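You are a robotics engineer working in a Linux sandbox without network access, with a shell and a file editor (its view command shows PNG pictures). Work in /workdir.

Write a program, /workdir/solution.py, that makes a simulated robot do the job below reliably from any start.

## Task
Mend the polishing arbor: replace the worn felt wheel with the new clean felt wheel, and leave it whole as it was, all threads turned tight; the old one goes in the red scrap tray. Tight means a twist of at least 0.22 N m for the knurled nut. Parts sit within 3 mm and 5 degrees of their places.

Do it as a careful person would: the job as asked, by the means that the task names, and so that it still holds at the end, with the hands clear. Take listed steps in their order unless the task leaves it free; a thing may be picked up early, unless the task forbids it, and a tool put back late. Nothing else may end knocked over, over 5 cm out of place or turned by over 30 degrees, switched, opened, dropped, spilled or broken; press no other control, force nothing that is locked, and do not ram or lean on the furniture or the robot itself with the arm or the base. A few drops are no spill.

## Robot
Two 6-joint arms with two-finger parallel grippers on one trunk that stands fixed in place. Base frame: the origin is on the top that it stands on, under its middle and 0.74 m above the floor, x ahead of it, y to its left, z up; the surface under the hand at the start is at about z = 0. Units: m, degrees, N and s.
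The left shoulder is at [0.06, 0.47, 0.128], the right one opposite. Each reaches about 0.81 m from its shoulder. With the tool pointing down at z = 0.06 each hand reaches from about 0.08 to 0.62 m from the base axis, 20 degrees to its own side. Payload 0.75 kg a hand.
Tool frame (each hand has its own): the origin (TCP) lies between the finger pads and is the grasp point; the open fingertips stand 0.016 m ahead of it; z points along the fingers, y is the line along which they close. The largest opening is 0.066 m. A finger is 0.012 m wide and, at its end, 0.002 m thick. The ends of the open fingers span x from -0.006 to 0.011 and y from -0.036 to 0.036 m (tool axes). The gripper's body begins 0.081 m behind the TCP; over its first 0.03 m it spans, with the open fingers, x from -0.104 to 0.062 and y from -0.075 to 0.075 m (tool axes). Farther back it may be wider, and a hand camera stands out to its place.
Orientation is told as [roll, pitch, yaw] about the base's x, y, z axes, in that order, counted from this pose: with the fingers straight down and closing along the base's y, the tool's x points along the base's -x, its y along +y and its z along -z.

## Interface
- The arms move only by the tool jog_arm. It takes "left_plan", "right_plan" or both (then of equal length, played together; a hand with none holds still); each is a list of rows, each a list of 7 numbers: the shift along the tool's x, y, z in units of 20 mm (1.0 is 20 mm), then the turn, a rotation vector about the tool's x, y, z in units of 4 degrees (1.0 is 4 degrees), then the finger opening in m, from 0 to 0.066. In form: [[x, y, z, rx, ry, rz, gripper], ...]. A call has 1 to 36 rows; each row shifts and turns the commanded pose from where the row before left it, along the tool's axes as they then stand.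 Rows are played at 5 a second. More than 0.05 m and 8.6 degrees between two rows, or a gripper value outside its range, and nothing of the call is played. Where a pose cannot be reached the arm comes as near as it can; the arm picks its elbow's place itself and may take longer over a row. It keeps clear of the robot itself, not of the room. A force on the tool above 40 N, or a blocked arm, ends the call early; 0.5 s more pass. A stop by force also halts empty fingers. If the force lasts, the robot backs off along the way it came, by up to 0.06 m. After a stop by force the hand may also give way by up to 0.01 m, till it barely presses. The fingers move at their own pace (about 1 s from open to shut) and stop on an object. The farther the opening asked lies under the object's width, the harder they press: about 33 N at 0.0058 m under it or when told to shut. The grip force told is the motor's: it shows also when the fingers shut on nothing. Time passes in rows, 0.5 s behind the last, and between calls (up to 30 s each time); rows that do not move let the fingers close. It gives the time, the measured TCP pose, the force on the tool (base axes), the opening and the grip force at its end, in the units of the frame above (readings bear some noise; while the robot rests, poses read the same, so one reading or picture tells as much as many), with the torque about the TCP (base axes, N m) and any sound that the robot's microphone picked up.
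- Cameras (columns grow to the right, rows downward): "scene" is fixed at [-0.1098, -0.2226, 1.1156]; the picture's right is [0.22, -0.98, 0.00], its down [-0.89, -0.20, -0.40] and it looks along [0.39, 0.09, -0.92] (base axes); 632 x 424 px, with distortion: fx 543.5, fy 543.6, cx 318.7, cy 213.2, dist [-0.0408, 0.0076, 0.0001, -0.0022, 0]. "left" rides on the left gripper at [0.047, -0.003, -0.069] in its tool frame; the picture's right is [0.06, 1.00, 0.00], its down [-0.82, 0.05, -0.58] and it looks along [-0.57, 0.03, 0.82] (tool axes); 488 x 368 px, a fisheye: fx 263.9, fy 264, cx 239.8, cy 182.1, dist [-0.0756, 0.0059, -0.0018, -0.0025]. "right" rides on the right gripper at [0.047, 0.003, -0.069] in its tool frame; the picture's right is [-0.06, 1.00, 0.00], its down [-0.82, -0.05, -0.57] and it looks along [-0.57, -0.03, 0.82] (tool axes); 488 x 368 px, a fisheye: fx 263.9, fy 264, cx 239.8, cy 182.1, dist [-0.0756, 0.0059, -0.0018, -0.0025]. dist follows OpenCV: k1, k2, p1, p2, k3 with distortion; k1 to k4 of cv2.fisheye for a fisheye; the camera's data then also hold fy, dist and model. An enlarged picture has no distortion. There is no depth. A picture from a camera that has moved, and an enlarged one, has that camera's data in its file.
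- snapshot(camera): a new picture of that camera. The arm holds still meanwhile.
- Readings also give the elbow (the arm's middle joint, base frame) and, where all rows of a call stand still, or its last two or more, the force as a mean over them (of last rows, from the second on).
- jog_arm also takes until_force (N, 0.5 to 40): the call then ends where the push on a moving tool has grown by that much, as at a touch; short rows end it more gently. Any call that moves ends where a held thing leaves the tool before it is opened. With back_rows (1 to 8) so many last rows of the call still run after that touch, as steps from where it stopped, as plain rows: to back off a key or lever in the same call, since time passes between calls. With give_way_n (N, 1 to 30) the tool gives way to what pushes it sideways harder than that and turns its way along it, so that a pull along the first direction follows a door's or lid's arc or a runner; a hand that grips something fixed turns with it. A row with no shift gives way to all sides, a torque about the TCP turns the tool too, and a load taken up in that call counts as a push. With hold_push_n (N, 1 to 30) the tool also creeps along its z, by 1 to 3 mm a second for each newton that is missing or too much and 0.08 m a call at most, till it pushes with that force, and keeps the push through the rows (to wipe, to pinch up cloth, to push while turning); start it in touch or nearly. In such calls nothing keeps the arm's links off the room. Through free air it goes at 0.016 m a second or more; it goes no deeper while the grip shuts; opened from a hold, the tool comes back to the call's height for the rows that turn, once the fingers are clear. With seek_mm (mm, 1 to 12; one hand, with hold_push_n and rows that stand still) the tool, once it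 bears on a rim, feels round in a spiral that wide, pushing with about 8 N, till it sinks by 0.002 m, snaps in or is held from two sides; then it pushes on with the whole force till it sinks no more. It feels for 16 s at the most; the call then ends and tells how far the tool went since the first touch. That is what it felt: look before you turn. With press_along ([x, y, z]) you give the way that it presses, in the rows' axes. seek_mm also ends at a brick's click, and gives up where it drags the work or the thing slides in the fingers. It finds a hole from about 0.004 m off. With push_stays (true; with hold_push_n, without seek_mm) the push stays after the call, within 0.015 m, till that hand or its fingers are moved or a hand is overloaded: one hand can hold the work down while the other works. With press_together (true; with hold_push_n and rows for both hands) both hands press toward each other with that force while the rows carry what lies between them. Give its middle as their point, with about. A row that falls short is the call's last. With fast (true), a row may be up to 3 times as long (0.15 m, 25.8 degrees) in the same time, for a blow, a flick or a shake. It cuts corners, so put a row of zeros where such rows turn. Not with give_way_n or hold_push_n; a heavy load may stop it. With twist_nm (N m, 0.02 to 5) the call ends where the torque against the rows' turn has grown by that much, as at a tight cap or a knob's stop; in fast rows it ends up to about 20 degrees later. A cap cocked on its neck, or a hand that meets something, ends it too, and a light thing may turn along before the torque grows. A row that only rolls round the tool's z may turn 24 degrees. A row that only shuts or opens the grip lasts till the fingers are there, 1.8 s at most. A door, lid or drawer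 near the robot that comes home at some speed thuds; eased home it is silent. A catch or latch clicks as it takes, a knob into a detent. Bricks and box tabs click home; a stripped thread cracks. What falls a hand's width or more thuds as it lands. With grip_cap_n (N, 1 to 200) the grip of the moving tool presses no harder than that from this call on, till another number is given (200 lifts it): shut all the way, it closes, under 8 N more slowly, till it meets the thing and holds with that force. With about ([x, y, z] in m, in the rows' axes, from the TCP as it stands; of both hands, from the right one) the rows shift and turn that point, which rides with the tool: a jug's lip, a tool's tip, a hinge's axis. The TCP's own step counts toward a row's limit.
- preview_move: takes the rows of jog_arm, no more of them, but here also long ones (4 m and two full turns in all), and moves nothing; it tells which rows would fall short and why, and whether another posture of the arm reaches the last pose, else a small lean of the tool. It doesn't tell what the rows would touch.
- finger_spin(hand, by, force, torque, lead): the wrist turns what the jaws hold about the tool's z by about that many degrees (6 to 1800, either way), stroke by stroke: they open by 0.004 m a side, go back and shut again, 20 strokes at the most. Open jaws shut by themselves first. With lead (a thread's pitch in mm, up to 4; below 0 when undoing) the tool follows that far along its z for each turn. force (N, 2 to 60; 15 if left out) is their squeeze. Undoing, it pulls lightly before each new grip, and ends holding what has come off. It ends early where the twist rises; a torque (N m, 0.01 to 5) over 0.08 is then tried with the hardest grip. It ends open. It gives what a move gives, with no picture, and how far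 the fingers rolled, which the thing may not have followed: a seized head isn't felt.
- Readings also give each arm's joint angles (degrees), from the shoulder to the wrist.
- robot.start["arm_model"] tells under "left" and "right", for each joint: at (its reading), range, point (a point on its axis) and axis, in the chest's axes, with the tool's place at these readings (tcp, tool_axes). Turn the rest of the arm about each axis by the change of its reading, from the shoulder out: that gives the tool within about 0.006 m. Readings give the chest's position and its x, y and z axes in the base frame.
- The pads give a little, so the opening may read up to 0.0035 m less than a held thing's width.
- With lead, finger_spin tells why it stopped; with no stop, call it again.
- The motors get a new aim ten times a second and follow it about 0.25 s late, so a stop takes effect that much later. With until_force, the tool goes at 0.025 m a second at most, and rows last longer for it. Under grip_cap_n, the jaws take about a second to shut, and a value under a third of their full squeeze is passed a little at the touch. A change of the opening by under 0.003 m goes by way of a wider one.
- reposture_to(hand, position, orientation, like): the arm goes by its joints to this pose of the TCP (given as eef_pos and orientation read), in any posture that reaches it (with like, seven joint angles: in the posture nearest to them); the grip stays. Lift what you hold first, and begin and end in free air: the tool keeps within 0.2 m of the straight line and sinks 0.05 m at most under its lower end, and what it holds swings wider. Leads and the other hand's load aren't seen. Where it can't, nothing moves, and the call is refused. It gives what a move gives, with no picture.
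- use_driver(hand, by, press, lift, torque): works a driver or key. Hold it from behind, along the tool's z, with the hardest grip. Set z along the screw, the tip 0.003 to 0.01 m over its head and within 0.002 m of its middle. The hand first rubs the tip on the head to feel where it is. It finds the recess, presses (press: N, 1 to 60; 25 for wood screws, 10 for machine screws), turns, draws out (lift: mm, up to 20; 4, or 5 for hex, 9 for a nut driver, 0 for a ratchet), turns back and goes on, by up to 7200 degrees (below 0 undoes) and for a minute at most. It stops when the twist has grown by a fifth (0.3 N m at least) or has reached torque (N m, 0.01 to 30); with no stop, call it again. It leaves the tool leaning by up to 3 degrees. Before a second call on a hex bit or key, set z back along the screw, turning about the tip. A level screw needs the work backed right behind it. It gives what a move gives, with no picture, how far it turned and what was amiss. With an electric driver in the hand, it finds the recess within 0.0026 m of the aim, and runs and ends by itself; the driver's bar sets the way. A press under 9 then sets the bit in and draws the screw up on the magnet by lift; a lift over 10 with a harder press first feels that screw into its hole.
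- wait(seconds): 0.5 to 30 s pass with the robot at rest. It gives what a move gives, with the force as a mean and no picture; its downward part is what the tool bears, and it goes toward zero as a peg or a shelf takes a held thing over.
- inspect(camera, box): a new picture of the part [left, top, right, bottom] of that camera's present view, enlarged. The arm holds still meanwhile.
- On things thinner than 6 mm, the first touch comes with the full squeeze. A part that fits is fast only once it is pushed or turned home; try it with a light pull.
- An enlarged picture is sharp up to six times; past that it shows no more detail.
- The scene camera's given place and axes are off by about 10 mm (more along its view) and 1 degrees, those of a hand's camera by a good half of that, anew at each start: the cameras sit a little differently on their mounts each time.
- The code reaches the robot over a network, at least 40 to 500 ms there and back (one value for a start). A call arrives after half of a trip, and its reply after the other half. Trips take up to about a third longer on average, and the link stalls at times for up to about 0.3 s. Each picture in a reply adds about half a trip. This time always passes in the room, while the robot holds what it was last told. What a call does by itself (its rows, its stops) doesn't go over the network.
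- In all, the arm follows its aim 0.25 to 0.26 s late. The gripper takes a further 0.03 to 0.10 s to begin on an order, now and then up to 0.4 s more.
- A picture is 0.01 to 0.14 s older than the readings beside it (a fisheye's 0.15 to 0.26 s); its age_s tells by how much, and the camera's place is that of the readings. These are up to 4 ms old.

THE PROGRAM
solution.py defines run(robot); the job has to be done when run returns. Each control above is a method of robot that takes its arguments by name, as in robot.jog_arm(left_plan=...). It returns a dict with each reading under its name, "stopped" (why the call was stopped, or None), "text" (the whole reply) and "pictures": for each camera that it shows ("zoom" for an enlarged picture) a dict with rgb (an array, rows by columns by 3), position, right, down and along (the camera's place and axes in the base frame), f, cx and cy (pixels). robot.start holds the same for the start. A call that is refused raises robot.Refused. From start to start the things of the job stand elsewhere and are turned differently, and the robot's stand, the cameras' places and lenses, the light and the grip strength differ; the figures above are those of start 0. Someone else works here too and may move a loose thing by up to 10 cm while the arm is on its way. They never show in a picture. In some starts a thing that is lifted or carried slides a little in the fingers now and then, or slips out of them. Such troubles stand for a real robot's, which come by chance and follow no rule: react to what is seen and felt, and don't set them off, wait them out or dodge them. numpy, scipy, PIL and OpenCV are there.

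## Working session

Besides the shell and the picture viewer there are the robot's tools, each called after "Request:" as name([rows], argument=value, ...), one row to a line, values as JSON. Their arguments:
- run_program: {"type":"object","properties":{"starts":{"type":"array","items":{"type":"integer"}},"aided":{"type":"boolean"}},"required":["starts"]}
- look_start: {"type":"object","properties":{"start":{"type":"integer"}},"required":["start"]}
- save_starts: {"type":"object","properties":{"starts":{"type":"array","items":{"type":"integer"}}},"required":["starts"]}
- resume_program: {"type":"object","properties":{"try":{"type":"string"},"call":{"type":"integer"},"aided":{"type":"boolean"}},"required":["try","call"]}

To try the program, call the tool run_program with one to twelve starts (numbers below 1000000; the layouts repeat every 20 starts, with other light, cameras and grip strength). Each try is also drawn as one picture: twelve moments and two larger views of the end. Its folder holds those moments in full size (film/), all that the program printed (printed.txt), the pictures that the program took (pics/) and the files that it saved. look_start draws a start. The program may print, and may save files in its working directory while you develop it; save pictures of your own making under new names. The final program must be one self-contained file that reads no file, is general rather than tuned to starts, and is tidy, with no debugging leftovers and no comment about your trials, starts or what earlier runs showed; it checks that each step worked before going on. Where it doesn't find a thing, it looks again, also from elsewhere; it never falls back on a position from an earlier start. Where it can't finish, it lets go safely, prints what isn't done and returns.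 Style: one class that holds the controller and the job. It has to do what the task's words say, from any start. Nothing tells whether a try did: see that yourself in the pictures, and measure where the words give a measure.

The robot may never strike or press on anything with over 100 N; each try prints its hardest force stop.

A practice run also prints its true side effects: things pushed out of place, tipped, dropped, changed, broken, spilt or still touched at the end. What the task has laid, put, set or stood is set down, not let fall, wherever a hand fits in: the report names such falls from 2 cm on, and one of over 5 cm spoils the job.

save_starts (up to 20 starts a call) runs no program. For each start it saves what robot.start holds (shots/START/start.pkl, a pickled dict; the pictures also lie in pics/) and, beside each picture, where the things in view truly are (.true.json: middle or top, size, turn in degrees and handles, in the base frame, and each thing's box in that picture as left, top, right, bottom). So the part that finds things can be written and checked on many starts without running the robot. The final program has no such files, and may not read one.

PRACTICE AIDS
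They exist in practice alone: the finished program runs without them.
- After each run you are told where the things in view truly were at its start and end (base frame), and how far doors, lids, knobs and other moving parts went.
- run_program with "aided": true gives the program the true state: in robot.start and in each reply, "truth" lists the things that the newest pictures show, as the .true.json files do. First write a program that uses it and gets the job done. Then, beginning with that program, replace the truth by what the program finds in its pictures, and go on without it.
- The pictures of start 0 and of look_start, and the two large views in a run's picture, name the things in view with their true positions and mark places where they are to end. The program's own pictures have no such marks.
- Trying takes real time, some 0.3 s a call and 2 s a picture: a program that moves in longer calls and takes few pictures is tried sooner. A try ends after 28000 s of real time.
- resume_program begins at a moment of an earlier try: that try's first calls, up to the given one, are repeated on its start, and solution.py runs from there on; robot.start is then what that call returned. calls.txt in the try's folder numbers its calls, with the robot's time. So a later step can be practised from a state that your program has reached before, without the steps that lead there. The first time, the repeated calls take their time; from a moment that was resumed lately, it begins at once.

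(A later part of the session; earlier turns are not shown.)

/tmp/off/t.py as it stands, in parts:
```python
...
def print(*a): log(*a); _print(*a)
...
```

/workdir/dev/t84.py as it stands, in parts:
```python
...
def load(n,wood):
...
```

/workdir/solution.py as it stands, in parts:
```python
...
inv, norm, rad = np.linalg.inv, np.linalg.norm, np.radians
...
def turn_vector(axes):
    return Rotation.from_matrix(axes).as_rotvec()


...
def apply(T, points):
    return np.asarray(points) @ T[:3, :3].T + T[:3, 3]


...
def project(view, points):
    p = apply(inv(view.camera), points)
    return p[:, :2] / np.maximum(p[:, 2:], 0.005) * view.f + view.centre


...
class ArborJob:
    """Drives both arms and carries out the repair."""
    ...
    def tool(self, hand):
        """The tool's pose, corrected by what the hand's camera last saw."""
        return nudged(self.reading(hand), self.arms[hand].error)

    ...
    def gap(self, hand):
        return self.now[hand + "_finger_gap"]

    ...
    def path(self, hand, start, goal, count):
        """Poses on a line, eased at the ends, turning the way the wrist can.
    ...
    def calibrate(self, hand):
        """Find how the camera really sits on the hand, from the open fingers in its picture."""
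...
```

View /workdir/pics/v.png

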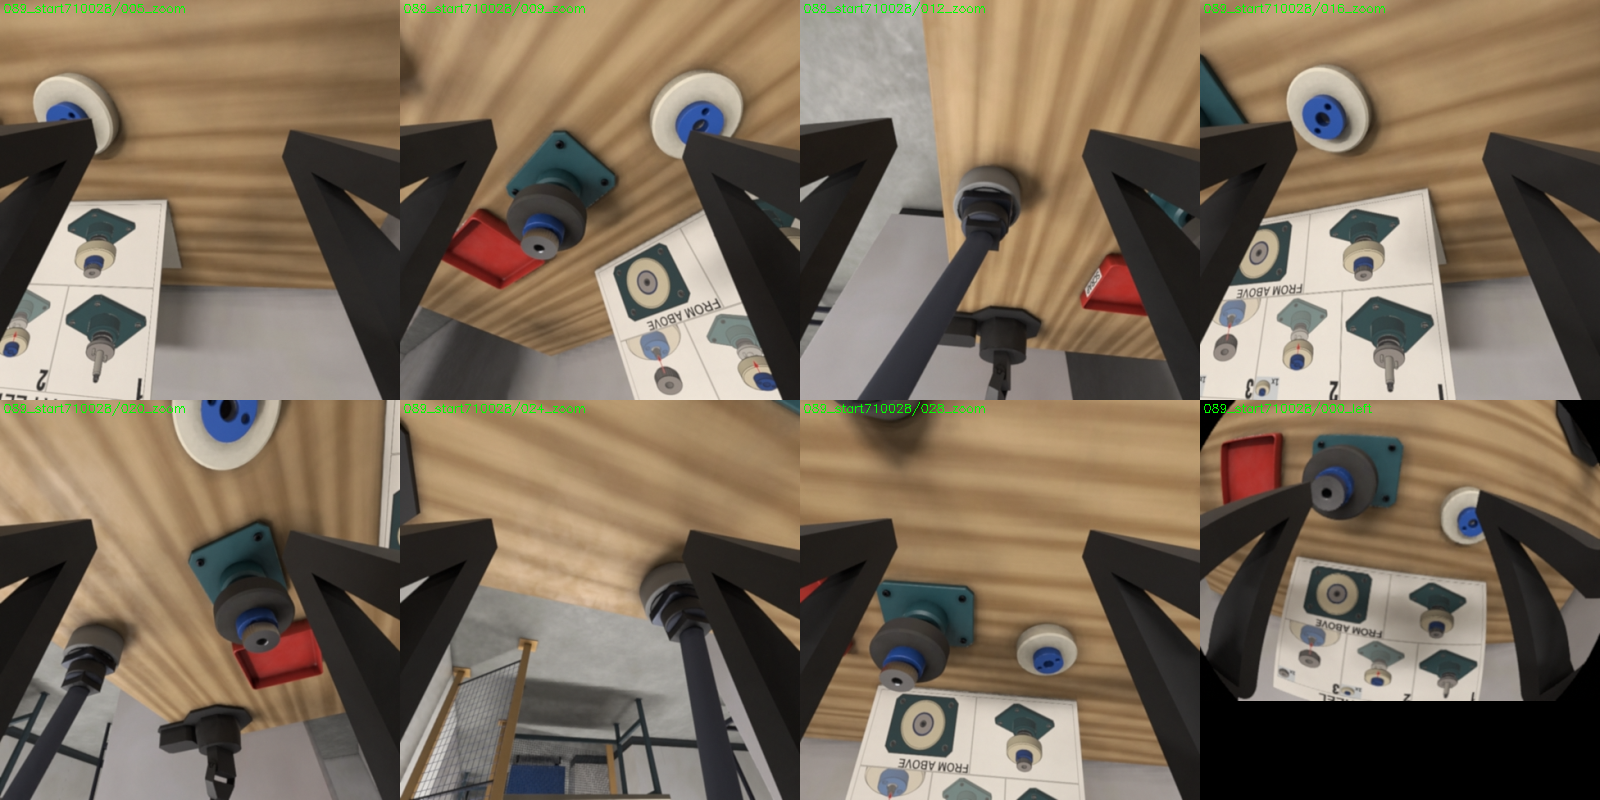

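```bash
cd /workdir && sed -n 1,470p solution.py
```

```text
"""Replace the felt wheel of a polishing arbor.

The arms' readings are only a rough guide, so every fine move is steered by fitting the
parts' outlines to a hand camera's picture.  Lengths are in metres, angles in radians.
"""
from collections import namedtuple
from itertools import product
from types import SimpleNamespace

import cv2
import numpy as np
from scipy.ndimage import gaussian_filter
from scipy.spatial.transform import Rotation

inv, norm, rad = np.linalg.inv, np.linalg.norm, np.radians

# The robot
HANDS = ("left", "right")
OTHER = dict(zip(HANDS, HANDS[::-1]))
JOINTS = [0, 1, 3, 4, 5, 6]
DOWN = np.diag([-1.0, 1.0, -1.0])
UP = np.array([0.0, 0.0, 1.0])
OPEN = 0.066
TIP = 0.016
PAD = np.array([0.001, 0, 0.009])     # the middle of the grip, in the tool's frame
REACH = 0.555                         # from shoulder to wrist, short of a straight elbow
RANGE = 0.72                          # from a shoulder to the farthest thing that its hand can take
BODY = (-0.104, -0.075, -0.25), (0.075, 0.075, -0.06)  # the gripper's body, in the tool's frame
LEANS = rad(np.arange(0, 46, 2))
SWINGS = rad(sorted(range(-90, 91, 10), key=abs))
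ROOM = 0.014                          # what a finger needs beside it
TOUCH = 12                            # N, more than the joints' friction shows as a push
CLEAR = 0.19                          # the TCP's height on the way from place to place
MEETING = 0.29, 0, 0.29               # where one hand takes a thing from the other
# Places from which a hand looks about: a heading towards the middle, a distance from its
# shoulder, and how much farther round its camera faces.
PARKING = rad(14), 0.26, 0
LOOKOUTS = ((rad(55), 0.33, 0), (rad(95), 0.28, 0), (rad(25), 0.31, 0),
            (rad(45), 0.36, rad(80)), (rad(70), 0.28, rad(100)), (rad(80), 0.34, rad(-75)))
# A finger's outline as the hand camera sees it; y counts from the finger's inner face.
FINGER = np.array([[13.9, 13.2, -10], [8.8, 1.5, 16], [8.8, -0.1, 16],
                   [-1.2, -0.1, 16], [-10.7, 2.5, -10]]) / 1000

# The parts
FLANGE_TOP, WHEEL_HEIGHT, FELT_HEIGHT, NUT_HEIGHT, KNURL = 0.073, 0.044, 0.029, 0.017, 0.0125
NUT_SEAT = FLANGE_TOP + WHEEL_HEIGHT
STUD_TOP, THREAD = 0.128, 0.010
SHAFT_HEIGHT = 0.042                  # of the thick part of the spindle, over the flange
WHEEL_RADIUS, NUT_RADIUS, BOSS_RADIUS, HOLE_RADIUS = 0.05, 0.0208, 0.0163, 0.00635
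PIN_OFFSET, PIN_HEIGHT = 0.0165, 0.010
STROKE = rad(288)                     # one turn of the wrist
LEAD = 0.00175 * STROKE / (2 * np.pi)  # and how far it moves the nut
TIGHT = 0.32                          # N m, well over the 0.22 that is asked for
FIRM = 0.46                           # N m, the twist at which the nut is turned no farther

# The bench
BENCH = np.mgrid[0:0.5:25j, -0.5:0.5:50j, 0:0:1j].reshape(3, -1).T
WOOD = np.array([140.0, 113.0, 81.0])  # its colour, by which pictures are balanced
GLARE = 240                           # brighter pixels have lost their colour


class Trouble(Exception):
    """A step did not work and cannot be put right."""


class Setback(Exception):
    """A step did not work this time, and can be begun again."""


# ---------------------------------------------------------------- poses

def pose(position=(0, 0, 0), axes=np.eye(3)):
    T = np.eye(4)
    T[:3, :3], T[:3, 3] = axes, position
    return T


def turn(vector):
    return Rotation.from_rotvec(vector).as_matrix()


def turn_vector(axes):
    return Rotation.from_matrix(axes).as_rotvec()


def yawed(angle):
    return turn(UP * angle)


def apply(T, points):
    return np.asarray(points) @ T[:3, :3].T + T[:3, 3]


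def raised(T, height):
    return pose(UP * height) @ T


def difference(A, B):
    """The shift and turn, in base axes, that take pose B to pose A."""
    return np.r_[A[:3, 3] - B[:3, 3], turn_vector(A[:3, :3] @ B[:3, :3].T)]


def nudged(T, change):
    return pose(T[:3, 3] + change[:3], turn(change[3:]) @ T[:3, :3])


def steps(A, B):
    """Poses that lead from A to B, no farther apart than a row of the arm may go."""
    change = difference(B, A)
    count = 1 + int(max(norm(change[:3]) / 0.045, norm(change[3:]) / rad(8.4)))
    return [nudged(A, change * k / count) for k in range(1, count + 1)]


def wrap(angle, period=2 * np.pi):
    return (angle + period / 2) % period - period / 2


def yaw_of(axes):
    """The share of a rotation that is about the vertical."""
    q = Rotation.from_matrix(axes).as_quat()
    return wrap(2 * np.arctan2(q[2], q[3]))


def tilt_of(T):
    return np.arccos(np.clip(T[2, 2], -1, 1))


def askew(T):
    return tilt_of(T) > rad(10)


def levelled(T):
    return pose(T[:3, 3], yawed(yaw_of(T[:3, :3])))


def tool_axes(yaw, lean=0.0):
    """Fingers down, then leant about their closing line so that the wrist falls back."""
    return yawed(yaw) @ turn([0, -lean, 0]) @ DOWN


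# ---------------------------------------------------------------- shapes

# A convex outline.  tint: how the colour changes from outside to inside (None: anyhow);
# colour: given for a solid body, which hides those listed after it; weight: how much its
# edges count in a fit; above: the height from which they count; least: the share of it that
# has to lie on edges before the thing is taken as seen.
Outline = namedtuple("Outline", "name points tint colour weight above least",
                     defaults=(None, None, 1.0, -1.0, 0.0))
DARKER, BRIGHTER, BLUER = (-0.6, -0.6, -0.6), (0, 0, 1), (-1, 0, 1)


def rings(*profile, centre=(0, 0), count=60):
    angle = np.linspace(0, 2 * np.pi, count, endpoint=False)
    return np.vstack([np.c_[centre[0] + r * np.cos(angle), centre[1] + r * np.sin(angle),
                            np.full(count, z)] for r, z in profile])


def slab(x, y, corner, *heights):
    return np.array([[sx * a, sy * b, z] for z in heights for sx in (1, -1) for sy in (1, -1)
                     for a, b in ((x, y - corner), (x - corner, y))])


def placed(shape, T):
    return [part._replace(points=apply(T, part.points)) for part in shape]


def recoloured(shape, **colours):
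    return [part._replace(colour=colours.get(part.colour, part.colour)) for part in shape]


def underside(wheel):
    """A wheel's shape when it lies hub down."""
    hub, felt = placed(wheel, FLIP)
    return [Outline("mouth", rings((0.0087, WHEEL_HEIGHT)), DARKER),
            Outline("middle", rings((0.02, WHEEL_HEIGHT)), None, felt.colour, 0.0),
            felt, Outline("hub", hub.points, weight=0.0)]


def points_of(shape):
    return np.vstack([part.points for part in shape])


NUT = [Outline("hole", rings((HOLE_RADIUS, NUT_HEIGHT - 0.0005)), least=0.15),
       Outline("face", rings((NUT_RADIUS, NUT_HEIGHT)), None, "grey"),
       Outline("knurl", rings((0.021, 0.004), (0.021, NUT_HEIGHT)), None, "any", 0.0),
       Outline("foot", rings((BOSS_RADIUS, 0)), weight=0.0)]
UPTURNED_NUT = [Outline("boss", rings((BOSS_RADIUS, NUT_HEIGHT)), least=0.45),
                Outline("face", rings((NUT_RADIUS, KNURL), (BOSS_RADIUS, NUT_HEIGHT - 0.0005)),
                        None, "grey", least=0.22)]
HUB_HOLES = [Outline("bore", rings((0.0083, WHEEL_HEIGHT)), DARKER)] + [
    Outline("pin hole", rings((0.0036, WHEEL_HEIGHT), centre=(x, 0), count=24), DARKER)
    for x in (PIN_OFFSET, -PIN_OFFSET)]
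HUB = Outline("hub", rings((0.0239, FELT_HEIGHT), (0.0239, WHEEL_HEIGHT)), BLUER, "blue", least=0.25)
FELT = Outline("felt", rings((0.0466, 0), (WHEEL_RADIUS, 0.0034), (WHEEL_RADIUS, 0.0256),
                             (0.0466, FELT_HEIGHT)), None, "dark")
WORN_WHEEL = [HUB, FELT]
CLEAN_WHEEL = [HUB, FELT._replace(tint=BRIGHTER, colour="pale")]
FLIP = pose(WHEEL_HEIGHT * UP, DOWN)  # turns a wheel over where it lies
HELD_OUT_WHEEL = [HUB, FELT._replace(colour=None)]  # in the shade, and not against the bench
PLATE = [Outline("screw", rings((0.0057, 0.012), (0.0057, 0.016), centre=(x, y), count=24),
                 (0, -1, -1)) for x in (0.043, -0.043) for y in (0.058, -0.058)] + [
    Outline("plate", np.vstack([slab(0.0599, 0.0748, 0.012, 0, 0.011),
                                slab(0.0589, 0.0738, 0.012, 0.012)]), (-1, 1, 0), "teal", 1.0, 0.008)]
STUD = Outline("stud", rings((0.0057, NUT_SEAT), (0.0057, STUD_TOP - 0.0007), (0.005, STUD_TOP)),
               DARKER, "any")
SPINDLE = [STUD,
           Outline("shaft", rings((0.008, FLANGE_TOP), (0.008, FLANGE_TOP + SHAFT_HEIGHT)), None, "any", 0.0),
           Outline("flange", rings((0.0301, FLANGE_TOP)), None, "grey"),
           Outline("housing", rings((0.034, 0.012), (0.034, 0.042), (0.03, FLANGE_TOP)), None, "any", 0.0)]
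TRAY = [Outline("tray", slab(0.085, 0.08, 0.005, 0.002, 0.03), (1, -1, -1), "red")]

# marker: the part whose colour gives the thing away; floor: the height that the fingertips
# come down to; width: the gap between the fingers that hold it; perches: heights at which
# it can rest on the spindle; centre: where the tool has its axis; opening: the widest gap that fits.
Thing = namedtuple("Thing", "shape marker floor width perches centre opening",
                   defaults=(None, None, (), PAD, OPEN))
BY_HUB = "hub", FELT_HEIGHT + 0.003, 0.0465, (FLANGE_TOP, FLANGE_TOP + 0.02, NUT_SEAT)
BY_BORE_AND_RIM = "felt", WHEEL_HEIGHT - 0.007, 0.044, (), (0.0035, 0.0275, 0.013), 0.051
THINGS = {"nut": Thing(NUT, "face", 0.004, 0.0405, (NUT_SEAT + THREAD, NUT_SEAT)),
          "worn wheel": Thing(WORN_WHEEL, *BY_HUB),
          "clean wheel": Thing(CLEAN_WHEEL, *BY_HUB),
          "tray": Thing(TRAY, "tray")}
HUB_DOWN = {"worn wheel": Thing(underside(WORN_WHEEL), *BY_BORE_AND_RIM),
            "clean wheel": Thing(underside(CLEAN_WHEEL), *BY_BORE_AND_RIM)}


# ---------------------------------------------------------------- pictures

def project(view, points):
    p = apply(inv(view.camera), points)
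    return p[:, :2] / np.maximum(p[:, 2:], 0.005) * view.f + view.centre


def on_plane(view, pixels, height):
    """The points at this height that show at these pixels."""
    rays = np.insert((np.asarray(pixels) - view.centre) / view.f, 2, 1, axis=-1) @ view.camera[:3, :3].T
    return view.camera[:3, 3] + rays * (height - view.camera[2, 3]) / np.minimum(rays[..., 2:], -1e-3)


def cover(view, bodies, margin=0):
    """The mask of the pixels that these convex bodies cover."""
    mask = np.zeros(view.image.shape[:2], np.uint8)
    for points in bodies:
        hull = cv2.convexHull(np.clip(project(view, points), -9999, 9999).round().astype(np.int32))
        cv2.fillConvexPoly(mask, hull, 1)
        if margin:
            cv2.polylines(mask, [hull], True, 1, 2 * margin)
    return mask > 0


def balanced(image, wood):
    """A picture in which this colour of the bench has become WOOD; what is overexposed stays white."""
    gains = (WOOD / wood).astype(np.float32)
    return np.minimum(image * gains, GLARE * gains.min())


def colours(image):
    """Masks of the colours that tell the things apart."""
    r, g, b = cv2.GaussianBlur(image, (0, 0), 0.7).transpose(2, 0, 1)
    total = r + g + b + 30
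    red = (r - np.maximum(g, b)) / total > 0.25
    wood = ((r - b) / total > 0.1) & ((r - g) / total > 0.03) & (total > 130) & ~red
    plain = (abs(r - b) / total < 0.09) & (abs(r - g) / total < 0.04)
    blue = (b - np.maximum(r, g)) / total > 0.12
    teal = ((g - r) / total > 0.05) & ((b - g) / total < 0.06)
    return dict(red=red, wood=wood, blue=blue, teal=teal, unpainted=~(red | blue | teal),
                pale=plain & (b > 85), dark=plain & (b <= 85), grey=plain, any=total > 0)


def prepare(view):
    """Add a picture's colour masks to it, sharp and softened."""
    view.colours = colours(view.image)
    view.patches = {name: cv2.GaussianBlur(mask * np.float32(60), (0, 0), 2)
                    for name, mask in view.colours.items()}
    view.patches["pale"] = view.patches["dark"] = view.patches["grey"]  # shadows are no edges
    view.colours["grey"] &= ~view.glare
    return view


def blobs(mask, least=12):
    """The middle and the area of each of a mask's patches, the largest first."""
    _, _, stats, middles = cv2.connectedComponentsWithStats(mask.astype(np.uint8))
    area = stats[1:, cv2.CC_STAT_AREA]
    return [(middles[i + 1], area[i]) for i in np.argsort(-area)[:12] if area[i] >= least]


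def showing(view, points):
    """The rows and columns of those points that are in the picture and not hidden."""
    pixels = project(view, points)
    column, row = pixels[((pixels >= 0) & (pixels < view.hidden.shape[::-1])).all(axis=1)].astype(int).T
    seen = ~view.hidden[row, column]
    return row[seen], column[seen]


def bareness(view, spot, doubt=0):
    """The share of the bench around a spot that shows bare; where little shows, it tends to doubt."""
    pixels = showing(view, rings((0.02, 0), (0.04, 0), (0.06, 0), centre=spot, count=24))
    bare = view.colours["wood"][pixels] | view.glare[pixels]
    return (bare.sum() + doubt * max(12 - len(bare), 0)) / max(len(bare), 12)


def trace(view, part, T):
    """Evenly spread points on a part's outline, with its outward normals in the picture."""
    pixels = project(view, apply(T, part.points))
    if part.name == "finger":
        a, b = np.arange(len(pixels) - 1), np.arange(1, len(pixels))
    else:
        a = cv2.convexHull(pixels.astype(np.float32), returnPoints=False)[:, 0]
        b = np.roll(a, -1)
    along = pixels[b] - pixels[a]
    length = norm(along, axis=1) + 1e-9
    ends = np.r_[0, np.cumsum(length)]
    count = int(np.clip(ends[-1] / 4, 16, 240))
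    s = (np.arange(count) + 0.5) * ends[-1] / count
    k = np.searchsorted(ends, s) - 1
    share = ((s - ends[k]) / length[k])[:, None]
    return (part.points[a[k]] * (1 - share) + part.points[b[k]] * share,
            along[k, ::-1] * [1, -1] / length[k, None], ends[-1])


def find_edges(image, pixels, normals, tint, reach):
    """How far along each normal the best edge lies, and how strong it is."""
    s = np.arange(-reach - 1, reach + 1.01, 0.5)
    grid = (pixels[:, None] + normals[:, None] * s[None, :, None]).astype(np.float32)
    values = np.atleast_3d(cv2.remap(image, grid[..., 0], grid[..., 1], cv2.INTER_LINEAR,
                                     borderMode=cv2.BORDER_REPLICATE))
    step = values[:, :-2] - values[:, 2:]
    step = norm(step, axis=2) if tint is None else step @ np.array(tint, float)
    s = s[1:-1]
    k = np.argmax((step * np.exp(-0.5 * (s / reach) ** 2))[:, 1:-1], axis=1) + 1
    before, peak, after = (step[np.arange(len(k)), k + i] for i in (-1, 0, 1))
    fine = np.clip((before - after) / np.minimum(before - 2 * peak + after, -1e-6), -2, 2) / 4
    return s[k] + fine, np.where((peak >= before) & (peak >= after), peak, 0)


def match(view, shape, T, reach, rough):
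    """Pair a shape's visible outline points with edges: if rough, those of colour patches."""
    hidden, size = view.hidden.copy(), np.array(view.image.shape[1::-1])
    found = []
    for part in shape:
        if part.colour not in (None, "any") if rough else part.weight:
            points, normals, length = trace(view, part, T)
            pixels = project(view, apply(T, points))
            column, row = np.clip(pixels, 0, size - 1).astype(int).T
            seen = ((pixels > 3) & (pixels < size - 4)).all(axis=1) & ~hidden[row, column]
            seen &= points[:, 2] > part.above
            image, tint = (view.patches[part.colour], [1]) if rough else (view.image, part.tint)
            offset, strength = find_edges(image, pixels, normals, tint, min(reach, max(2, length / 8)))
            found.append([x[seen] for x in (
                points, normals, pixels + normals * offset[:, None],
                (part.weight or 0.3) * (strength > 3), np.full(len(seen), part.name))])
        if part.colour:
            hidden |= cover(view, [apply(T, part.points)], 2)
    return [np.concatenate(x) for x in zip(*found)]


def regions(view, shape, T):
    """The pixels in which each solid part of a shape shows."""
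    hidden, masks = view.hidden.copy(), {}
    for part in shape:
        if part.colour:
            masks[part.name] = cover(view, [apply(T, part.points)]) & ~hidden
            hidden |= masks[part.name]
    return masks


def fit(view, shape, guess, reach, slack, by_colour=False):
    """Fit a shape's outlines to a picture, starting from a guess at its pose.

    slack is how far the guess may be off in place, tilt and yaw.  The result holds the pose,
    score (the share of the visible outline that lies on edges), scores (the same for each
    part), weakest (the same for the direction in which it is least), whole (whether each part
    shows as much as it has to) and fill (the least share of any part that has the right colour).
    """
    middle = pose(UP * points_of(shape)[:, 2].max())
    prior = 1 / np.array([slack[0]] * 3 + [slack[1]] * 2 + [slack[2]]) ** 2
    T = guess
    for reach in [r for r in (reach, reach, 0.7 * reach, 0.5 * reach) if r > 6] + [6, 5, 4, 3, 2.5]:
        points, normals, edges, weights, names = match(view, shape, T, reach, by_colour and reach > 6)
        scale = reach / (3 if reach > 6 else 5)
        for _ in range(4):
            world = apply(T, points)
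            p = apply(inv(view.camera), world)
            miss = ((project(view, world) - edges) * normals).sum(axis=1)
            slope = np.c_[normals, -(normals * p[:, :2]).sum(axis=1) / p[:, 2]]
            slope = slope * view.f / p[:, 2:] @ view.camera[:3, :3].T
            J = np.c_[slope, np.cross(world - (T @ middle)[:3, 3], slope)]
            w = weights / (scale ** 2 + miss ** 2)
            change = np.linalg.solve(
                J.T @ (J * w[:, None]) + np.diag(prior),
                J.T @ (w * miss) + prior * difference(T @ middle, guess @ middle))
            T = nudged(T @ middle, -change) @ inv(middle)
    good = (abs(miss) < np.maximum(1, 0.0002 * view.f / p[:, 2])) & (weights > 0)
    shares = np.linalg.eigvals(inv(normals.T @ normals + np.eye(2)) @ normals[good].T @ normals[good])
    masks = regions(view, shape, T)
    fills = [view.colours[part.colour][masks[part.name]].mean()
             for part in shape if part.colour and masks[part.name].sum() > 12]
    scores = {part.name: good[names == part.name].sum() / max(sum(names == part.name), 15) for part in shape}
    return SimpleNamespace(
        pose=T, score=good.sum() / max(len(good), 30), scores=scores, weakest=shares.real.min(),
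        whole=all(scores[part.name] >= part.least for part in shape), fill=min(fills, default=0))


def best_of(results):
    return max(results, key=lambda result: result.score)


def register(view, shape, guess, slack):
    """The best fit from several beginnings: by colour and by edges, with a long reach and a short."""
    rough = fit(view, shape, guess, 30, slack, by_colour=True)
    starts = (guess, 30), (guess, 6), (pose(rough.pose[:3, 3], guess[:3, :3]), 15)
    return best_of([rough] + [fit(view, shape, *start, slack) for start in starts])


def convincing(view, result):
    """Whether a fit shows the thing.  The nut's edges must go round, not just run along the grain."""
    if "face" in result.scores and result.weakest < 0.18:
        return False
    return result.whole and result.score > (0.35 if view.name == "scene" else 0.5) and result.fill > 0.35


def turned_to_holes(view, T):
    """A wheel's pose, turned about its axis so that the pin holes lie on the darkest spots."""
    def brightness(T):
        pixels = project(view, apply(T, points_of(HUB_HOLES[1:]) * 0.7 + 0.3 * np.repeat(
            [part.points.mean(axis=0) for part in HUB_HOLES[1:]], 24, axis=0)))
        return cv2.remap(view.image[..., 2], *pixels.T[:, None].astype(np.float32), cv2.INTER_LINEAR).mean()
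    return min((T @ pose(axes=yawed(angle)) for angle in rad(np.arange(-90, 90, 2))), key=brightness)


def candidates(view, shape, guess, marker, possible=lambda points: True):
    """The guess, slid over the bench so that the marker part covers each patch of its colour."""
    part = next(part for part in shape if part.name == marker)
    top = part.points[part.points[:, 2] == part.points[:, 2].max()].mean(axis=0)
    height = apply(guess, top)[2]
    mask = view.colours[part.colour] & ~view.hidden
    mask[mask] = possible(on_plane(view, np.argwhere(mask)[:, ::-1], height))
    for blob, area in blobs(mask):
        T = pose(on_plane(view, blob, height) - apply(guess, top)) @ guess
        rows, columns = np.nonzero(regions(view, shape, T)[marker])
        if 0.35 < area / (len(rows) + 1) < 2.5:
            yield pose(on_plane(view, blob, height)
                       - on_plane(view, (columns.mean(), rows.mean()), height)) @ T


def fallen_wheels(view, shape, marker):
    """The likeliest pose of a wheel that may lean on something, if there is a clear one."""
    guesses = [np.eye(4)] + [pose(0.035 * UP, yawed(heading) @ turn([0, rad(45), 0]))
                             for heading in rad(range(0, 360, 30))]
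    results = [fit(view, shape, start, 12 if view.name == "scene" else 30, (0.02, 0.2, 0.1), True)
               for guess in guesses for start in candidates(view, shape, guess, marker)]
    clear = [result for result in results
             if result.score > 0.7 and result.fill > 0.5 and result.scores.get("mouth", 1) > 0.7]
    return [best_of(clear).pose] if clear else []


def edge_field(view, blur):
    """A picture's edges as complex numbers: up to 1 in size, at twice the angle of the normal."""
    across, down = (cv2.Sobel(view.image, cv2.CV_32F, *order, scale=1 / 8) for order in ((1, 0), (0, 1)))
    field = ((across + 1j * down) ** 2).sum(axis=2)
    field *= ~view.hidden / (abs(field) + 12)
    return gaussian_filter(field, blur), gaussian_filter(abs(field), blur)


def nut_likeness(view, field, middles, axes, profile):
    """How well the nut's face, hole and far rim lie on edges, with its face at each of these middles."""
    spokes = rings((1, 0), count=20) @ axes.T
    points = middles[:, None] + rings(*profile, count=20) @ axes.T
    pixels = (project(view, points.reshape(-1, 3)) @ [1, 1j]).reshape(-1, 3, 20)
    along = np.roll(pixels, 1, axis=2) - np.roll(pixels, -1, axis=2)
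```

```bash
cd /workdir && sed -n 470,730p solution.py; cat dev/dbg.py; cat dev/t84.py; cat runs/089_start710028/pics/005_zoom.json; cat runs/089_start710028/pics/000_left.json
```

```text
    along = np.roll(pixels, 1, axis=2) - np.roll(pixels, -1, axis=2)
    edges = field[np.clip(pixels.imag + 0.5, 0, field.shape[0] - 1).astype(int),
                  np.clip(pixels.real + 0.5, 0, field.shape[1] - 1).astype(int)]
    hits = -(edges * along.conj() / along).real
    hits[:, 2] *= 2 * ((view.camera[:3, 3] - middles) @ spokes.T > 0)
    return hits.mean(axis=2) @ [1, 0.6, 0.8] + 0.6 * hits.mean(axis=2).min(axis=1)


def stray_nuts(view, possible, count=3):
    """The likeliest poses of a nut that may lie at any tilt, found by its edges alone."""
    field, (bent, edgy) = edge_field(view, 0.8)[0], edge_field(view, 3)
    unpainted = gaussian_filter(view.colours["unpainted"] * 1.0, 7) > 0.7
    seeds = 2 * np.argwhere(((edgy - abs(bent) > 0.1) & unpainted)[::2, ::2])[:, ::-1]
    points = np.vstack([on_plane(view, seeds, height) for height in (0.022, 0.05, 0.098, 0.123)])
    found = []
    for tilt in (0, 15, 30, 45, 65, 90):
        middles = points[possible(points, propped=0 < tilt < 90)]
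        sights = view.camera[:3, 3] - middles
        least = np.maximum(0.25 * norm(sights, axis=1), 1.6 * norm(sights, axis=1) ** 2)
        for heading in np.linspace(0, 2 * np.pi, 1 + tilt // 3, endpoint=False):
            axes = yawed(heading) @ turn([0, rad(tilt), 0])
            plain = middles[sights @ axes[:, 2] > least]  # neither edge on nor far off
            for radius, depth in ((NUT_RADIUS, KNURL), (BOSS_RADIUS, NUT_HEIGHT)) if len(plain) else []:
                profile = (radius, 0), (HOLE_RADIUS, 0), (NUT_RADIUS, -depth)
                likeness = nut_likeness(view, field, plain, axes, profile)
                found += [(likeness[i], plain[i], axes) for i in np.argsort(-likeness)[:3]]
    found.sort(key=lambda guess: -guess[0])
    while found and count:
        _, middle, axes = found[0]
        yield pose(middle, axes) @ pose(-NUT_HEIGHT * UP)
        apart = norm(project(view, [guess[1] for guess in found]) - project(view, [middle]), axis=1)
        found, count = [guess for guess, gap in zip(found, apart) if gap > 12], count - 1


class ArborJob:
    """Drives both arms and carries out the repair."""

    def __init__(self, robot):
        self.robot = robot
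        self.now = robot.start
        self.at_rest = True
        self.lenses = {name: {k: v for k, v in picture.items() if k != "rgb"}
                       | {"size": picture["rgb"].shape[1::-1]}
                       for name, picture in robot.start["pictures"].items()}
        self.woods = {}               # the bench's colour as each camera sees it
        self.scene = self.camera_pose(self.lenses["scene"])
        self.places = {}              # the poses of the things that are not in a hand
        self.stack = {"nut": NUT_SEAT, "worn wheel": FLANGE_TOP}  # what is on the spindle, how high
        self.seat = None              # a wheel's pose on the flange, with its holes on the pins
        self.upturned = False         # whether the nut last showed its underside
        self.hub_down = set()         # the wheels that have fallen on their hubs
        self.bench = None             # a picture of the whole bench
        self.bad_spots = []           # where the nut has lain awkwardly
        self.knocks = 0               # how often a hand has met something on its way
        self.arms = {}
        for hand in HANDS:
            model = robot.start["arm_model"][hand]
            chest = np.array(robot.start["chest position"])
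            self.arms[hand] = SimpleNamespace(
                zero=rad(model["at"])[JOINTS], limits=rad(model["range"])[JOINTS],
                points=np.array(model["point"])[JOINTS] + chest,
                axes=np.array(model["axis"])[JOINTS],
                tool=pose(model["tcp"] + chest,
                          Rotation.from_matrix(np.transpose(model["tool_axes"])).as_matrix()),
                mount=inv(self.reading(hand)) @ self.camera_pose(self.lenses[hand]),
                command=self.reading(hand), opening=OPEN,
                load=None,            # the thing that it is handling
                held=None,            # that thing's pose in the tool's frame, while it is gripped
                sag=np.zeros(6),      # by how much each joint's command has to lead it at rest
                error=np.zeros(6))    # from the tool's pose as read to its pose as seen

    # ------------------------------------------------------------ readings and the arm's model

    def reading(self, hand):
        angles = Rotation.from_euler("xyz", self.now[hand + "_orientation"], degrees=True)
        return pose(self.now[hand + "_eef_pos"], angles.as_matrix() @ DOWN)

    def tool(self, hand):
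        """The tool's pose, corrected by what the hand's camera last saw."""
        return nudged(self.reading(hand), self.arms[hand].error)

    def joints(self, hand):
        return rad(self.now[hand + "_joint angles"])[JOINTS]

    def gap(self, hand):
        return self.now[hand + "_finger_gap"]

    def push(self, hand):
        """The upward force on the tool."""
        return self.now[hand + "_contact_force"][2]

    def twist(self, hand):
        """The torque that resists a clockwise turn of the tool."""
        return -self.reading(hand)[:3, 2] @ self.now[hand + "_wrist_torque"]

    def stretch(self, hand, T):
        """How far the wrist is from the shoulder with the tool at this pose."""
        return norm(apply(T, [0, 0, -0.2]) - self.arms[hand].points[1])

    def bearing(self, hand, position):
        """The direction and the level distance from the hand's shoulder."""
        x, y = (position - self.arms[hand].points[1])[:2]
        return np.arctan2(y, x), np.hypot(x, y)

    def forward(self, hand, joints):
        """The tool's pose and Jacobian at these joint angles."""
        arm, T, axes, points = self.arms[hand], np.eye(4), [], []
        for axis, point, angle in zip(arm.axes, arm.points, joints - arm.zero):
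            axes.append(T[:3, :3] @ axis)
            points.append(apply(T, point))
            R = cv2.Rodrigues(axis * angle)[0]
            T = T @ pose(point - R @ point, R)
        T = T @ arm.tool
        return T, np.c_[np.cross(axes, T[:3, 3] - points), axes].T

    def inverse(self, hand, goal, joints):
        """Joint angles for a pose, found from nearby ones, and the Jacobian there."""
        for _ in range(20):
            T, J = self.forward(hand, joints)
            step = np.linalg.solve(J.T @ J + 1e-6 * np.eye(6), J.T @ difference(goal, T))
            joints = joints + step / max(1, norm(step) / 0.3)
            if norm(step) < 1e-4:
                break
        return joints, J

    def friction(self, hand):
        """How far each joint's command must lead it, beyond its sag, before it moves."""
        reach = self.bearing(hand, self.reading(hand)[:3, 3])[1]
        return rad([0.1, 1.4 * reach, 0.22, 0.15, 0.12, 0.15])

    # ------------------------------------------------------------ motion

    def path(self, hand, start, goal, count):
        """Poses on a line, eased at the ends, turning the way the wrist can.

        The line bends round the shoulder, lest the elbow swing out behind it.
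        """
        ends, shoulder = [], self.arms[hand].points[1, :2]
        for T in (start, goal):
            axes = T[:3, :3] @ DOWN
            heading, distance = self.bearing(hand, T[:3, 3])
            yaw = heading + wrap(yaw_of(axes) - heading)
            ends.append(np.r_[T[:3, 3], yaw, turn_vector(yawed(-yaw) @ axes), min(distance, 0.3)])
        span = ends[1] - ends[0]
        count = int(max(count, np.ceil(1.4 * norm(span[3:7]) / rad(7.5))))
        t = np.arange(1, count + 1) / count
        between = ends[0] + np.outer(t - 0.4 * np.sin(2 * np.pi * t) / (2 * np.pi), span)
        out = between[:, :2] - shoulder
        between[:, :2] = shoulder + out * np.maximum(1, between[:, 7] / norm(out, axis=1))[:, None]
        return [pose(x[:3], yawed(x[3]) @ turn(x[4:7]) @ DOWN) for x in between]

    def play(self, hand, commands, **options):
        """Send commanded poses as rows.  Returns why the arm stopped early, if it did."""
        arm, stopped = self.arms[hand], None
        for first in range(0, len(commands), 36):
            batch = commands[first:first + 36]
            rows = [np.r_[step[:3, 3] / 0.02, turn_vector(step[:3, :3]) / rad(4), arm.opening].tolist()
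                    for step in inv([arm.command, *batch[:-1]]) @ batch]
            self.now = self.robot.jog_arm(**{hand + "_plan": rows}, **options)
            self.at_rest, arm.command = False, batch[-1]
            if self.now["stopped"]:
                arm.command, stopped = self.reading(hand), self.now["stopped"]
                break
            if "out of reach" in self.now["text"]:  # the rows end there, and the arm holds its pose
                lead = self.forward(hand, self.joints(hand))[1] @ arm.sag
                arm.command, stopped = nudged(self.reading(hand), lead), "out of reach"
                break
        if arm.held is not None and abs(self.gap(hand) - self.thing(arm.load).width) > 0.005:
            arm.held = None
            raise Setback(f"the {arm.load} slipped out of the fingers")
        return stopped

    def move(self, hand, goal, speed=0.12, free=True, **options):
        """Go to a pose, each joint's command leading it by its sag and friction.

        Returns why it stopped early, if it did.  A free move is one that should touch nothing.
        """
        arm, start = self.arms[hand], self.reading(hand)
        goal = nudged(goal, -arm.error)
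        joints = self.inverse(hand, start, self.joints(hand))[0]
        band, commands = self.friction(hand), []
        path = self.path(hand, start, goal, max(1, np.ceil(5 * norm(difference(goal, start)[:3]) / speed)))
        for T in path:
            ahead, J = self.inverse(hand, T, joints)
            side = np.clip((ahead - joints) * len(path) / rad(0.08), -1, 1)
            commands.append(nudged(T, J @ (arm.sag + side * band)))
            joints = ahead
        commands = [T for A, B in zip([arm.command, *commands], commands) for T in steps(A, B)]
        stopped = self.play(hand, commands + commands[-1:] * (len(path) > 3), **options)
        if free and self.push(hand) > TOUCH:
            return "touch"
        if free and not stopped and self.stretch(hand, goal) < REACH + 0.04:
            short = np.linalg.solve(J.T @ J + 1e-4 * np.eye(6), J.T @ difference(goal, self.reading(hand)))
            if abs(arm.sag + short).max() < rad(4):
                arm.sag += 0.6 * np.clip(short, -0.03, 0.03)
            else:  # that is no sag: at a joint's end, the arm has left out a part of its rows
                arm.command, arm.sag = self.reading(hand), np.zeros(6)
        return stopped

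    def settle(self, hand, goal, within=0.0005, speed=0.06, tries=8):
        """Move, and correct until the readings are at the pose."""
        for _ in range(tries):
            stopped = self.move(hand, goal, speed)
            miss = difference(goal, self.tool(hand))
            if stopped or (norm(miss[:2]) < within and abs(miss[2]) < 2 * within
                           and norm(miss[3:]) < 20 * within):
                return stopped
        return None

    def grip(self, hand, opening, **options):
        self.arms[hand].opening = float(opening)
        self.play(hand, [self.arms[hand].command] * 3, **options)
        return self.gap(hand)

    # ------------------------------------------------------------ cameras

    @staticmethod
    def camera_pose(lens):
        axes = np.column_stack([lens["right"], lens["down"], lens["along"]])
        return pose(lens["position"], Rotation.from_matrix(axes).as_matrix())

    def eye(self, name):
        return self.tool(name) @ self.arms[name].mount if name in HANDS else self.scene

    def fingers(self, hand, length=1.0):
        """Both fingers' outlines in the tool's frame."""
        outline = FINGER.copy()
        outline[[0, 4]] += (FINGER[[0, 4]] - FINGER[[1, 3]]) * (length - 1)
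        outline[:, 1] += self.gap(hand) / 2
        return [outline[::-1], outline * [1, -1, 1]]

    def look(self, name, points=None):
        """An undistorted picture, enlarged to hold the given points."""
        if not self.at_rest:  # pictures lag behind the readings
            self.now, self.at_rest = self.robot.wait(seconds=0.5), True
        lens, camera = self.lenses[name], self.eye(name)
        size = np.array(lens["size"])
        box = np.array([0, 0, *size]) if name == "scene" else np.r_[0.14, 0, 0.86, 0.75] * [*size, *size]
        if points is not None:
            p = apply(inv(camera), points)
            off_axis = norm(p[:, :2], axis=1) + 1e-9
            angle = np.arctan2(off_axis, p[:, 2])
            radius = (angle * (1 + lens["dist"][0] * angle ** 2) if lens["model"] == "fisheye"
                      else np.tan(np.minimum(angle, 1.2)))
            pixels = p[:, :2] * (lens["f"] * radius / off_axis)[:, None] + [lens["cx"], lens["cy"]]
            low = np.clip(pixels.min(axis=0) - 10, box[:2], box[2:] - 60)
            box = np.r_[low, np.clip(pixels.max(axis=0) + 10, low + 60, box[2:])]
        picture = self.robot.inspect(camera=name, box=[int(x) for x in box])["pictures"]["zoom"]
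        image = cv2.GaussianBlur(picture["rgb"].astype(np.float32), (0, 0), 0.8)
        view = SimpleNamespace(name=name, image=image, glare=image.max(axis=2) > GLARE, camera=camera,
                               f=picture["f"], centre=np.array([picture["cx"], picture["cy"]]))
        view.hidden = cover(view, [apply(self.tool(name), finger) for finger in self.fingers(name, 2.6)]
                            if name in HANDS else [], 4)
        if name not in self.woods:
            self.woods[name] = np.median(image[showing(view, BENCH)], axis=0)
        wood = colours(balanced(image, self.woods[name]))["wood"] & ~view.glare
        if wood.mean() > 0.15:
            self.woods[name] = np.median(image[wood], axis=0)
        view.image = balanced(image, self.woods[name])
        return prepare(view)


import pickle, os, sys, types
_m=types.ModuleType('arb'); sys.modules['arb']=_m
for _c in (Thing,Outline): _c.__module__='arb'; setattr(_m,_c.__name__,_c)
np.set_printoptions(precision=4,suppress=True,linewidth=170)
_LOG=[]
def log(*a):
    with open('log.txt','a') as f: _print(*a,file=f)
def say(*a): log(*a); print(*a)
_fit=fit; _N=[0]; _LAST={}
def draw(view,shape,T,col=(0,255,0)):
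    if not hasattr(view,'dbg'): view.dbg=np.ascontiguousarray(np.clip(view.image,0,255).astype(np.uint8)[...,::-1])
    for part in shape:
        if part.weight:
            for u in project(view,apply(T,trace(view,part,T)[0]))[::2]:
                if 0<=u[0]<view.dbg.shape[1]-1 and 0<=u[1]<view.dbg.shape[0]-1: view.dbg[int(u[1]+.5),int(u[0]+.5)]=col
    cv2.imwrite(f'v{view.n:03d}_{view.name}.png',view.dbg)
def fit(view,shape,guess,*a,**k):
    r=_fit(view,shape,guess,*a,**k)
    with open('fits.pkl','ab') as f: pickle.dump((view.n,[p._replace(points=p.points.astype(np.float32)) for p in shape],guess,a,k,r.pose,r.score),f)
    draw(view,shape,r.pose,(0,255,0) if r.score>.6 else (0,0,255))
    log(f'   fit v{view.n}',f'{r.score:.2f}',' '.join(f'{k}:{v:.2f}' for k,v in r.scores.items() if v),'fill %.2f'%r.fill,'moved',fmt(difference(r.pose,guess)))
    return r
def fmt(d): return 'mm %5.1f %5.1f %5.1f deg %5.1f %5.1f %5.1f'%(*(d[:3]*1e3),*np.degrees(d[3:]))
class Spy:
    def __init__(s,r): s._r=r; s.start=r.start; s.Refused=r.Refused; s.n=0; s.job=None
    def __getattr__(s,k):
        f=getattr(s._r,k)
        def g(**a):
            r=f(**a); s.n+=1
            if k not in ('inspect','wait'):
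                h=a.get('hand') or ('left' if 'left_plan' in a else 'right')
                o={x:y for x,y in a.items() if 'plan' not in x and x!='hand'}
                extra=[l for l in r['text'].split('\n') if not l.startswith(('time','left_','right_','chest','left joints','right joints','truth'))and not(l.startswith('stops so far'))]
                if h+'_eef_pos' in r and (s.job is None or extra or o or len(a.get(h+'_plan',[]))!=1): log(f"#{s.n} {r['time']:.0f}s {k[:6]} {h[0]} {len(a.get(h+'_plan',[]))}",o or '',np.array(r[h+'_eef_pos'])*1e3,r[h+'_orientation'],'F',r[h+'_contact_force'],'M',r[h+'_wrist_torque'][2],'g',r[h+'_finger_gap'],r[h+'_grip_force'],' | '.join(extra))
            return r
        return g
class Dev(ArborJob):
    def __init__(s,robot,state=None):
        spy=Spy(robot)
        if state:
            d=pickle.load(open(state,'rb')); spy.n=d.pop('_n'); s.upturned=False; s.knocks=0; s.bad_spots=[]; s.hub_down=set(); s.__dict__.update(d); s.robot=spy
            if 'gains' in d: s.woods={k:WOOD/v for k,v in d['gains'].items()}
            if not hasattr(s.bench,'glare'): s.bench.glare=np.zeros_like(s.bench.hidden)
            if 'left_eef_pos' in robot.start:
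                old=s.now;s.now=robot.start
                for h in HANDS:
                    if norm(np.array(old[h+'_eef_pos'])-s.now[h+'_eef_pos'])>0.001 or abs(old[h+'_orientation'][2]-s.now[h+'_orientation'][2])>1: s.resync(h)
        else: super().__init__(spy)
        spy.job=s
    def resync(self, hand):
        J = self.forward(hand, self.joints(hand))[1]
        self.arms[hand].command = nudged(self.reading(hand), J @ self.arms[hand].sag)
    def note(s,name,T):
        super().note(name,T)
        if T is not None: log('NOTE',name,(T[:3,3]*1e3).round(1),'tilt %.1f yaw %.1f'%(np.degrees(tilt_of(T)),np.degrees(yaw_of(T[:3,:3]))),'stack' if name in s.stack else '','UPTURNED' if name=='nut' and s.upturned else '')
    def recover(s):
        log('RECOVER'); s.save('recover%d'%s.robot.n); super().recover()
    def attempt(s,step,*a):
        log('STEP',step.__name__); super().attempt(step,*a); a or s.save(step.__name__)
    def save(s,tag):
        d={k:v for k,v in s.__dict__.items() if k!='robot'}; d['now']={k:v for k,v in s.now.items() if k!='pictures'}; d['_n']=s.robot.n
        pickle.dump(d,open(f'state_{tag}.pkl','wb')); log('== saved',tag,'at call',s.robot.n)
    def look(s,name,*a,**k):
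        b=s.reading(name) if name in HANDS and not s.at_rest else None
        v=super().look(name,*a,**k); v.n=s.robot.n
        if b is not None: log('CREEP',fmt(difference(s.reading(name),b)))
        d=dict(v.__dict__); d['image']=v.image.astype(np.float16); d.pop('colours');d.pop('patches')
        if name in HANDS: d['tool']=s.tool(name); d['gap']=s.gap(name)
        pickle.dump(d,open(f'v{v.n:03d}.pkl','wb')); draw(v,[],None)
        return v
    def check_hold(s,h):
        old=s.arms[h].held; r=super().check_hold(h); log('HOLD',r,s.arms[h].load,fmt(difference(s.arms[h].held,old)),'pos',(s.arms[h].held[:3,3]*1e3).round(1)); return r
    def lower(s,h,goal,*a,**k):
        s._low=[]; 
        try: r=super().lower(h,goal,*a,**k)
        finally: log('LOWER',s.arms[h].load,' '.join('%.1f/%.0f(%.1f,%.1f)'%((z-goal[2,3])*1e3,f,*((goal[:3,:3].T@np.r_[p-goal[:2,3],0])[:2]*1e3)) for z,f,p in s._low[-24:])); s._low=None
        return r
    def move(s,h,*a,**k):
        had=abs(s.arms[h].sag).max(); r=super().move(h,*a,**k)
        if had and not s.arms[h].sag.any(): log('RESYNC',h,'sag was %.1f'%np.degrees(had))
        if getattr(s,'_low',None) is not None: s._low.append((s.tool(h)[2,3],s.now[h+'_contact_force'][2],s.tool(h)[:2,3]))
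        return r
    def twist(s,h):
        t=super().twist(h); log('TWIST %.2f roll %.0f'%(t,np.degrees(s.wrist_roll(h)))); return t
    def lifts_off(s,h):
        z=s.tool(h)[2,3]; s._low=[]; r=super().lifts_off(h); log('PULL',r,' '.join('%.1f/%.0f'%((a-z)*1e3,f) for a,f,_ in s._low)); s._low=None; return r

def loadview(f):
    v=SimpleNamespace(**pickle.load(open(f,'rb'))); v.image=v.image.astype(np.float32); v.__dict__.setdefault('glare',np.zeros_like(v.hidden)); return prepare(v)

_print=print
def print(*a): log(*a); _print(*a)
def say(*a): print(*a)
import sys,json; sys.path.insert(0,'/workdir')
import importlib.util
spec=importlib.util.spec_from_file_location('sol',sys.argv[1]); S=importlib.util.module_from_spec(spec); spec.loader.exec_module(S)
globals().update({k:v for k,v in vars(S).items() if not k.startswith('__')})
np.set_printoptions(precision=1,suppress=True)
D='/workdir/runs/084_start640016/pics/'
def load(n,wood):
    j=json.load(open(D+n+'_zoom.json')); rgb=cv2.imread(D+n+'_zoom.png')[...,::-1]
    image=cv2.GaussianBlur(rgb.astype(np.float32),(0,0),0.8)
    v=SimpleNamespace(name='right',image=image,glare=image.max(axis=2)>GLARE,camera=ArborJob.camera_pose(j),f=j['f'],centre=np.array([j['cx'],j['cy']]))
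    v.hidden=np.zeros(image.shape[:2],bool)
    for _ in range(2):
        w=colours(balanced(image,wood))['wood']&~v.glare
        if w.mean()>0.15: wood[:]=np.median(image[w],axis=0)
    v.image=balanced(image,wood); return prepare(v)
wood=np.array([160.,125,85])
for n in ('256','257','258'): load(n,wood)
v=load('259',wood); z=load('260',wood); print(wood)
slack=(0.02,0.1,0.5); shape=CLEAN_WHEEL; A=pose([0.305,-0.03,0])
def sh(r): return '%.2f fill %.2f'%(r.score,r.fill),{k:round(float(x),2) for k,x in r.scores.items()},r.pose[:3,3]*1e3,round(np.degrees(tilt_of(r.pose)))
leads=[]
for h in (FLANGE_TOP,FLANGE_TOP+.02,NUT_SEAT,0):
    for s in candidates(v,shape,raised(A,h),'hub'):
        r=fit(v,shape,s,30,slack,True); print('rough',h,*sh(r)); leads.append(r.pose)
leads+=fallen_wheels(v,shape,'hub')
for T in leads:
    r=register(z,shape,T,slack); print('zoom',convincing(z,r),*sh(r), project(z,apply(T,[[0,0,0.03]])))
print({k:round(float(m.mean()),2) for k,m in z.colours.items()}, z.image.shape)
print('260 looks at', [on_plane(z,np.array(z.image.shape[1::-1])/2,h)*1e3 for h in (0.02,0.1)])
{"position": [0.2635, 0.4167, 0.3057], "right": [0.1799, 0.9836, -0.0142], "down": [0.8065, -0.1392, 0.5747], "along": [0.5633, -0.1148, -0.8182], "f": 277.5, "cx": 235.8, "cy": 241.6, "age_s": 0.217}{"position": [0.22, 0.1031, 0.3501], "right": [-0.0548, 0.9985, 0.0121], "down": [0.8202, 0.0382, 0.5707], "along": [0.5693, 0.0412, -0.8211], "f": 263.9, "cx": 239.8, "cy": 182.1, "fy": 264.0, "dist": [-0.0756, 0.0059, -0.0018, -0.0025], "model": "fisheye", "age_s": 0.205}
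```

Request:
save_starts(starts=[710028])

```text
shots/710028: start.pkl, pics/000_scene.true.json, pics/000_right.true.json, pics/000_left.true.json
```

```bash
cd /workdir && cat > dev/t86.py <<'EOF'
import sys,json,pickle,glob,time; sys.path.insert(0,'/workdir')
import importlib.util
spec=importlib.util.spec_from_file_location('sol',sys.argv[1]); S=importlib.util.module_from_spec(spec); spec.loader.exec_module(S)
globals().update({k:v for k,v in vars(S).items() if not k.startswith('__')})
np.set_printoptions(precision=1,suppress=True,linewidth=170)
start=pickle.load(open('/workdir/shots/710028/start.pkl','rb'))
class R:
    def __init__(s,f): s.start=start; s.f=f
    def inspect(s,camera,box):
        j=json.load(open(s.f[:-3]+'json')); j['rgb']=cv2.imread(s.f)[...,::-1]; return {'pictures':{'zoom':j}}
_fit=S.fit; ims=[]
def fit(view,shape,guess,*a,**k):
    r=_fit(view,shape,guess,*a,**k); d=inv(job.tool('left'))@r.pose
    print('  %.2f'%r.score,d[:3,3]*1e3,np.degrees(turn_vector(d[:3,:3])))
    if not hasattr(view,'dbg'):
        view.dbg=np.ascontiguousarray(np.clip(view.image,0,255).astype(np.uint8)[...,::-1]); ims.append(view.dbg)
        for p in shape: cv2.polylines(view.dbg,[project(view,apply(guess,p.points)).round().astype(np.int32)],False,(0,0,255))
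    for p in shape: cv2.polylines(view.dbg,[project(view,apply(r.pose,p.points)).round().astype(np.int32)],False,(0,255,0))
    return r
S.fit=fit
for f in sorted(glob.glob('/workdir/runs/089_start710028/pics/*zoom.png'))[:4]:
    job=ArborJob(R(f)); print(f[-12:],job.gap('left')); print(job.calibrate('left'))
cv2.imwrite('/workdir/pics/v.png',cv2.resize(np.hstack(ims[:2]),None,fx=1.5,fy=1.5))
EOF
sleep 5; ls shots/710028 && python3 dev/t86.py solution.py
```

```text
pics
start.pkl
005_zoom.png 0.066
  0.25 [  7.8   3.3 -18.1] [ 0.2 -0.7  0.9]
  0.51 [ 11.6  -1.4 -30.7] [0.7 0.3 0.3]
  0.07 [-12.7   5.2   5. ] [ 0.2  0.  -0. ]
  0.24 [-1.6 11.8 -1.6] [ 0.2 -0.1 -0.1]
  0.28 [ -2.5 -14.7  -1.7] [ 0.3  0.3 -0.2]
False
009_zoom.png 0.066
  0.07 [-3.3  1.3 12.6] [ 0.   0.1 -0. ]
  0.45 [ 11.7  -1.3 -30.3] [0.7 0.1 0.3]
  0.11 [-12.5   6.1  -0.9] [ 0.2 -0.  -0.1]
  0.29 [-0.2 10.6 -4.6] [0.4 0.  0.2]
  0.27 [  7.2  -6.3 -19.2] [ 0.5 -0.1 -0.7]
False
012_zoom.png 0.066
  0.07 [ 4.4 -0.2 -8.8] [-0.2  0.3  0.4]
  0.26 [  9.7   1.3 -24.7] [ 0.5 -0.3  1.1]
  0.13 [-3.7  9.   4.9] [-0.   0.1 -0.2]
  0.26 [-1.7 11.3 -3.9] [ 0.3  0.2 -0.4]
  0.29 [ 6.5 -7.9 -9.2] [ 0.5  0.3 -0.1]
False
016_zoom.png 0.066
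  0.26 [  6.4   4.2 -17.8] [ 0.2 -0.3  0.6]
  0.28 [  6.5   4.2 -17.8] [ 0.3 -0.3  0.6]
  0.25 [  3.7   4.6 -24.1] [ 0.4  0.2 -0.5]
  0.25 [  6.5   4.1 -17.8] [ 0.2 -0.3  0.5]
  0.27 [  9.7  -3.8 -24.9] [ 0.4  0.1 -0.6]
False
```

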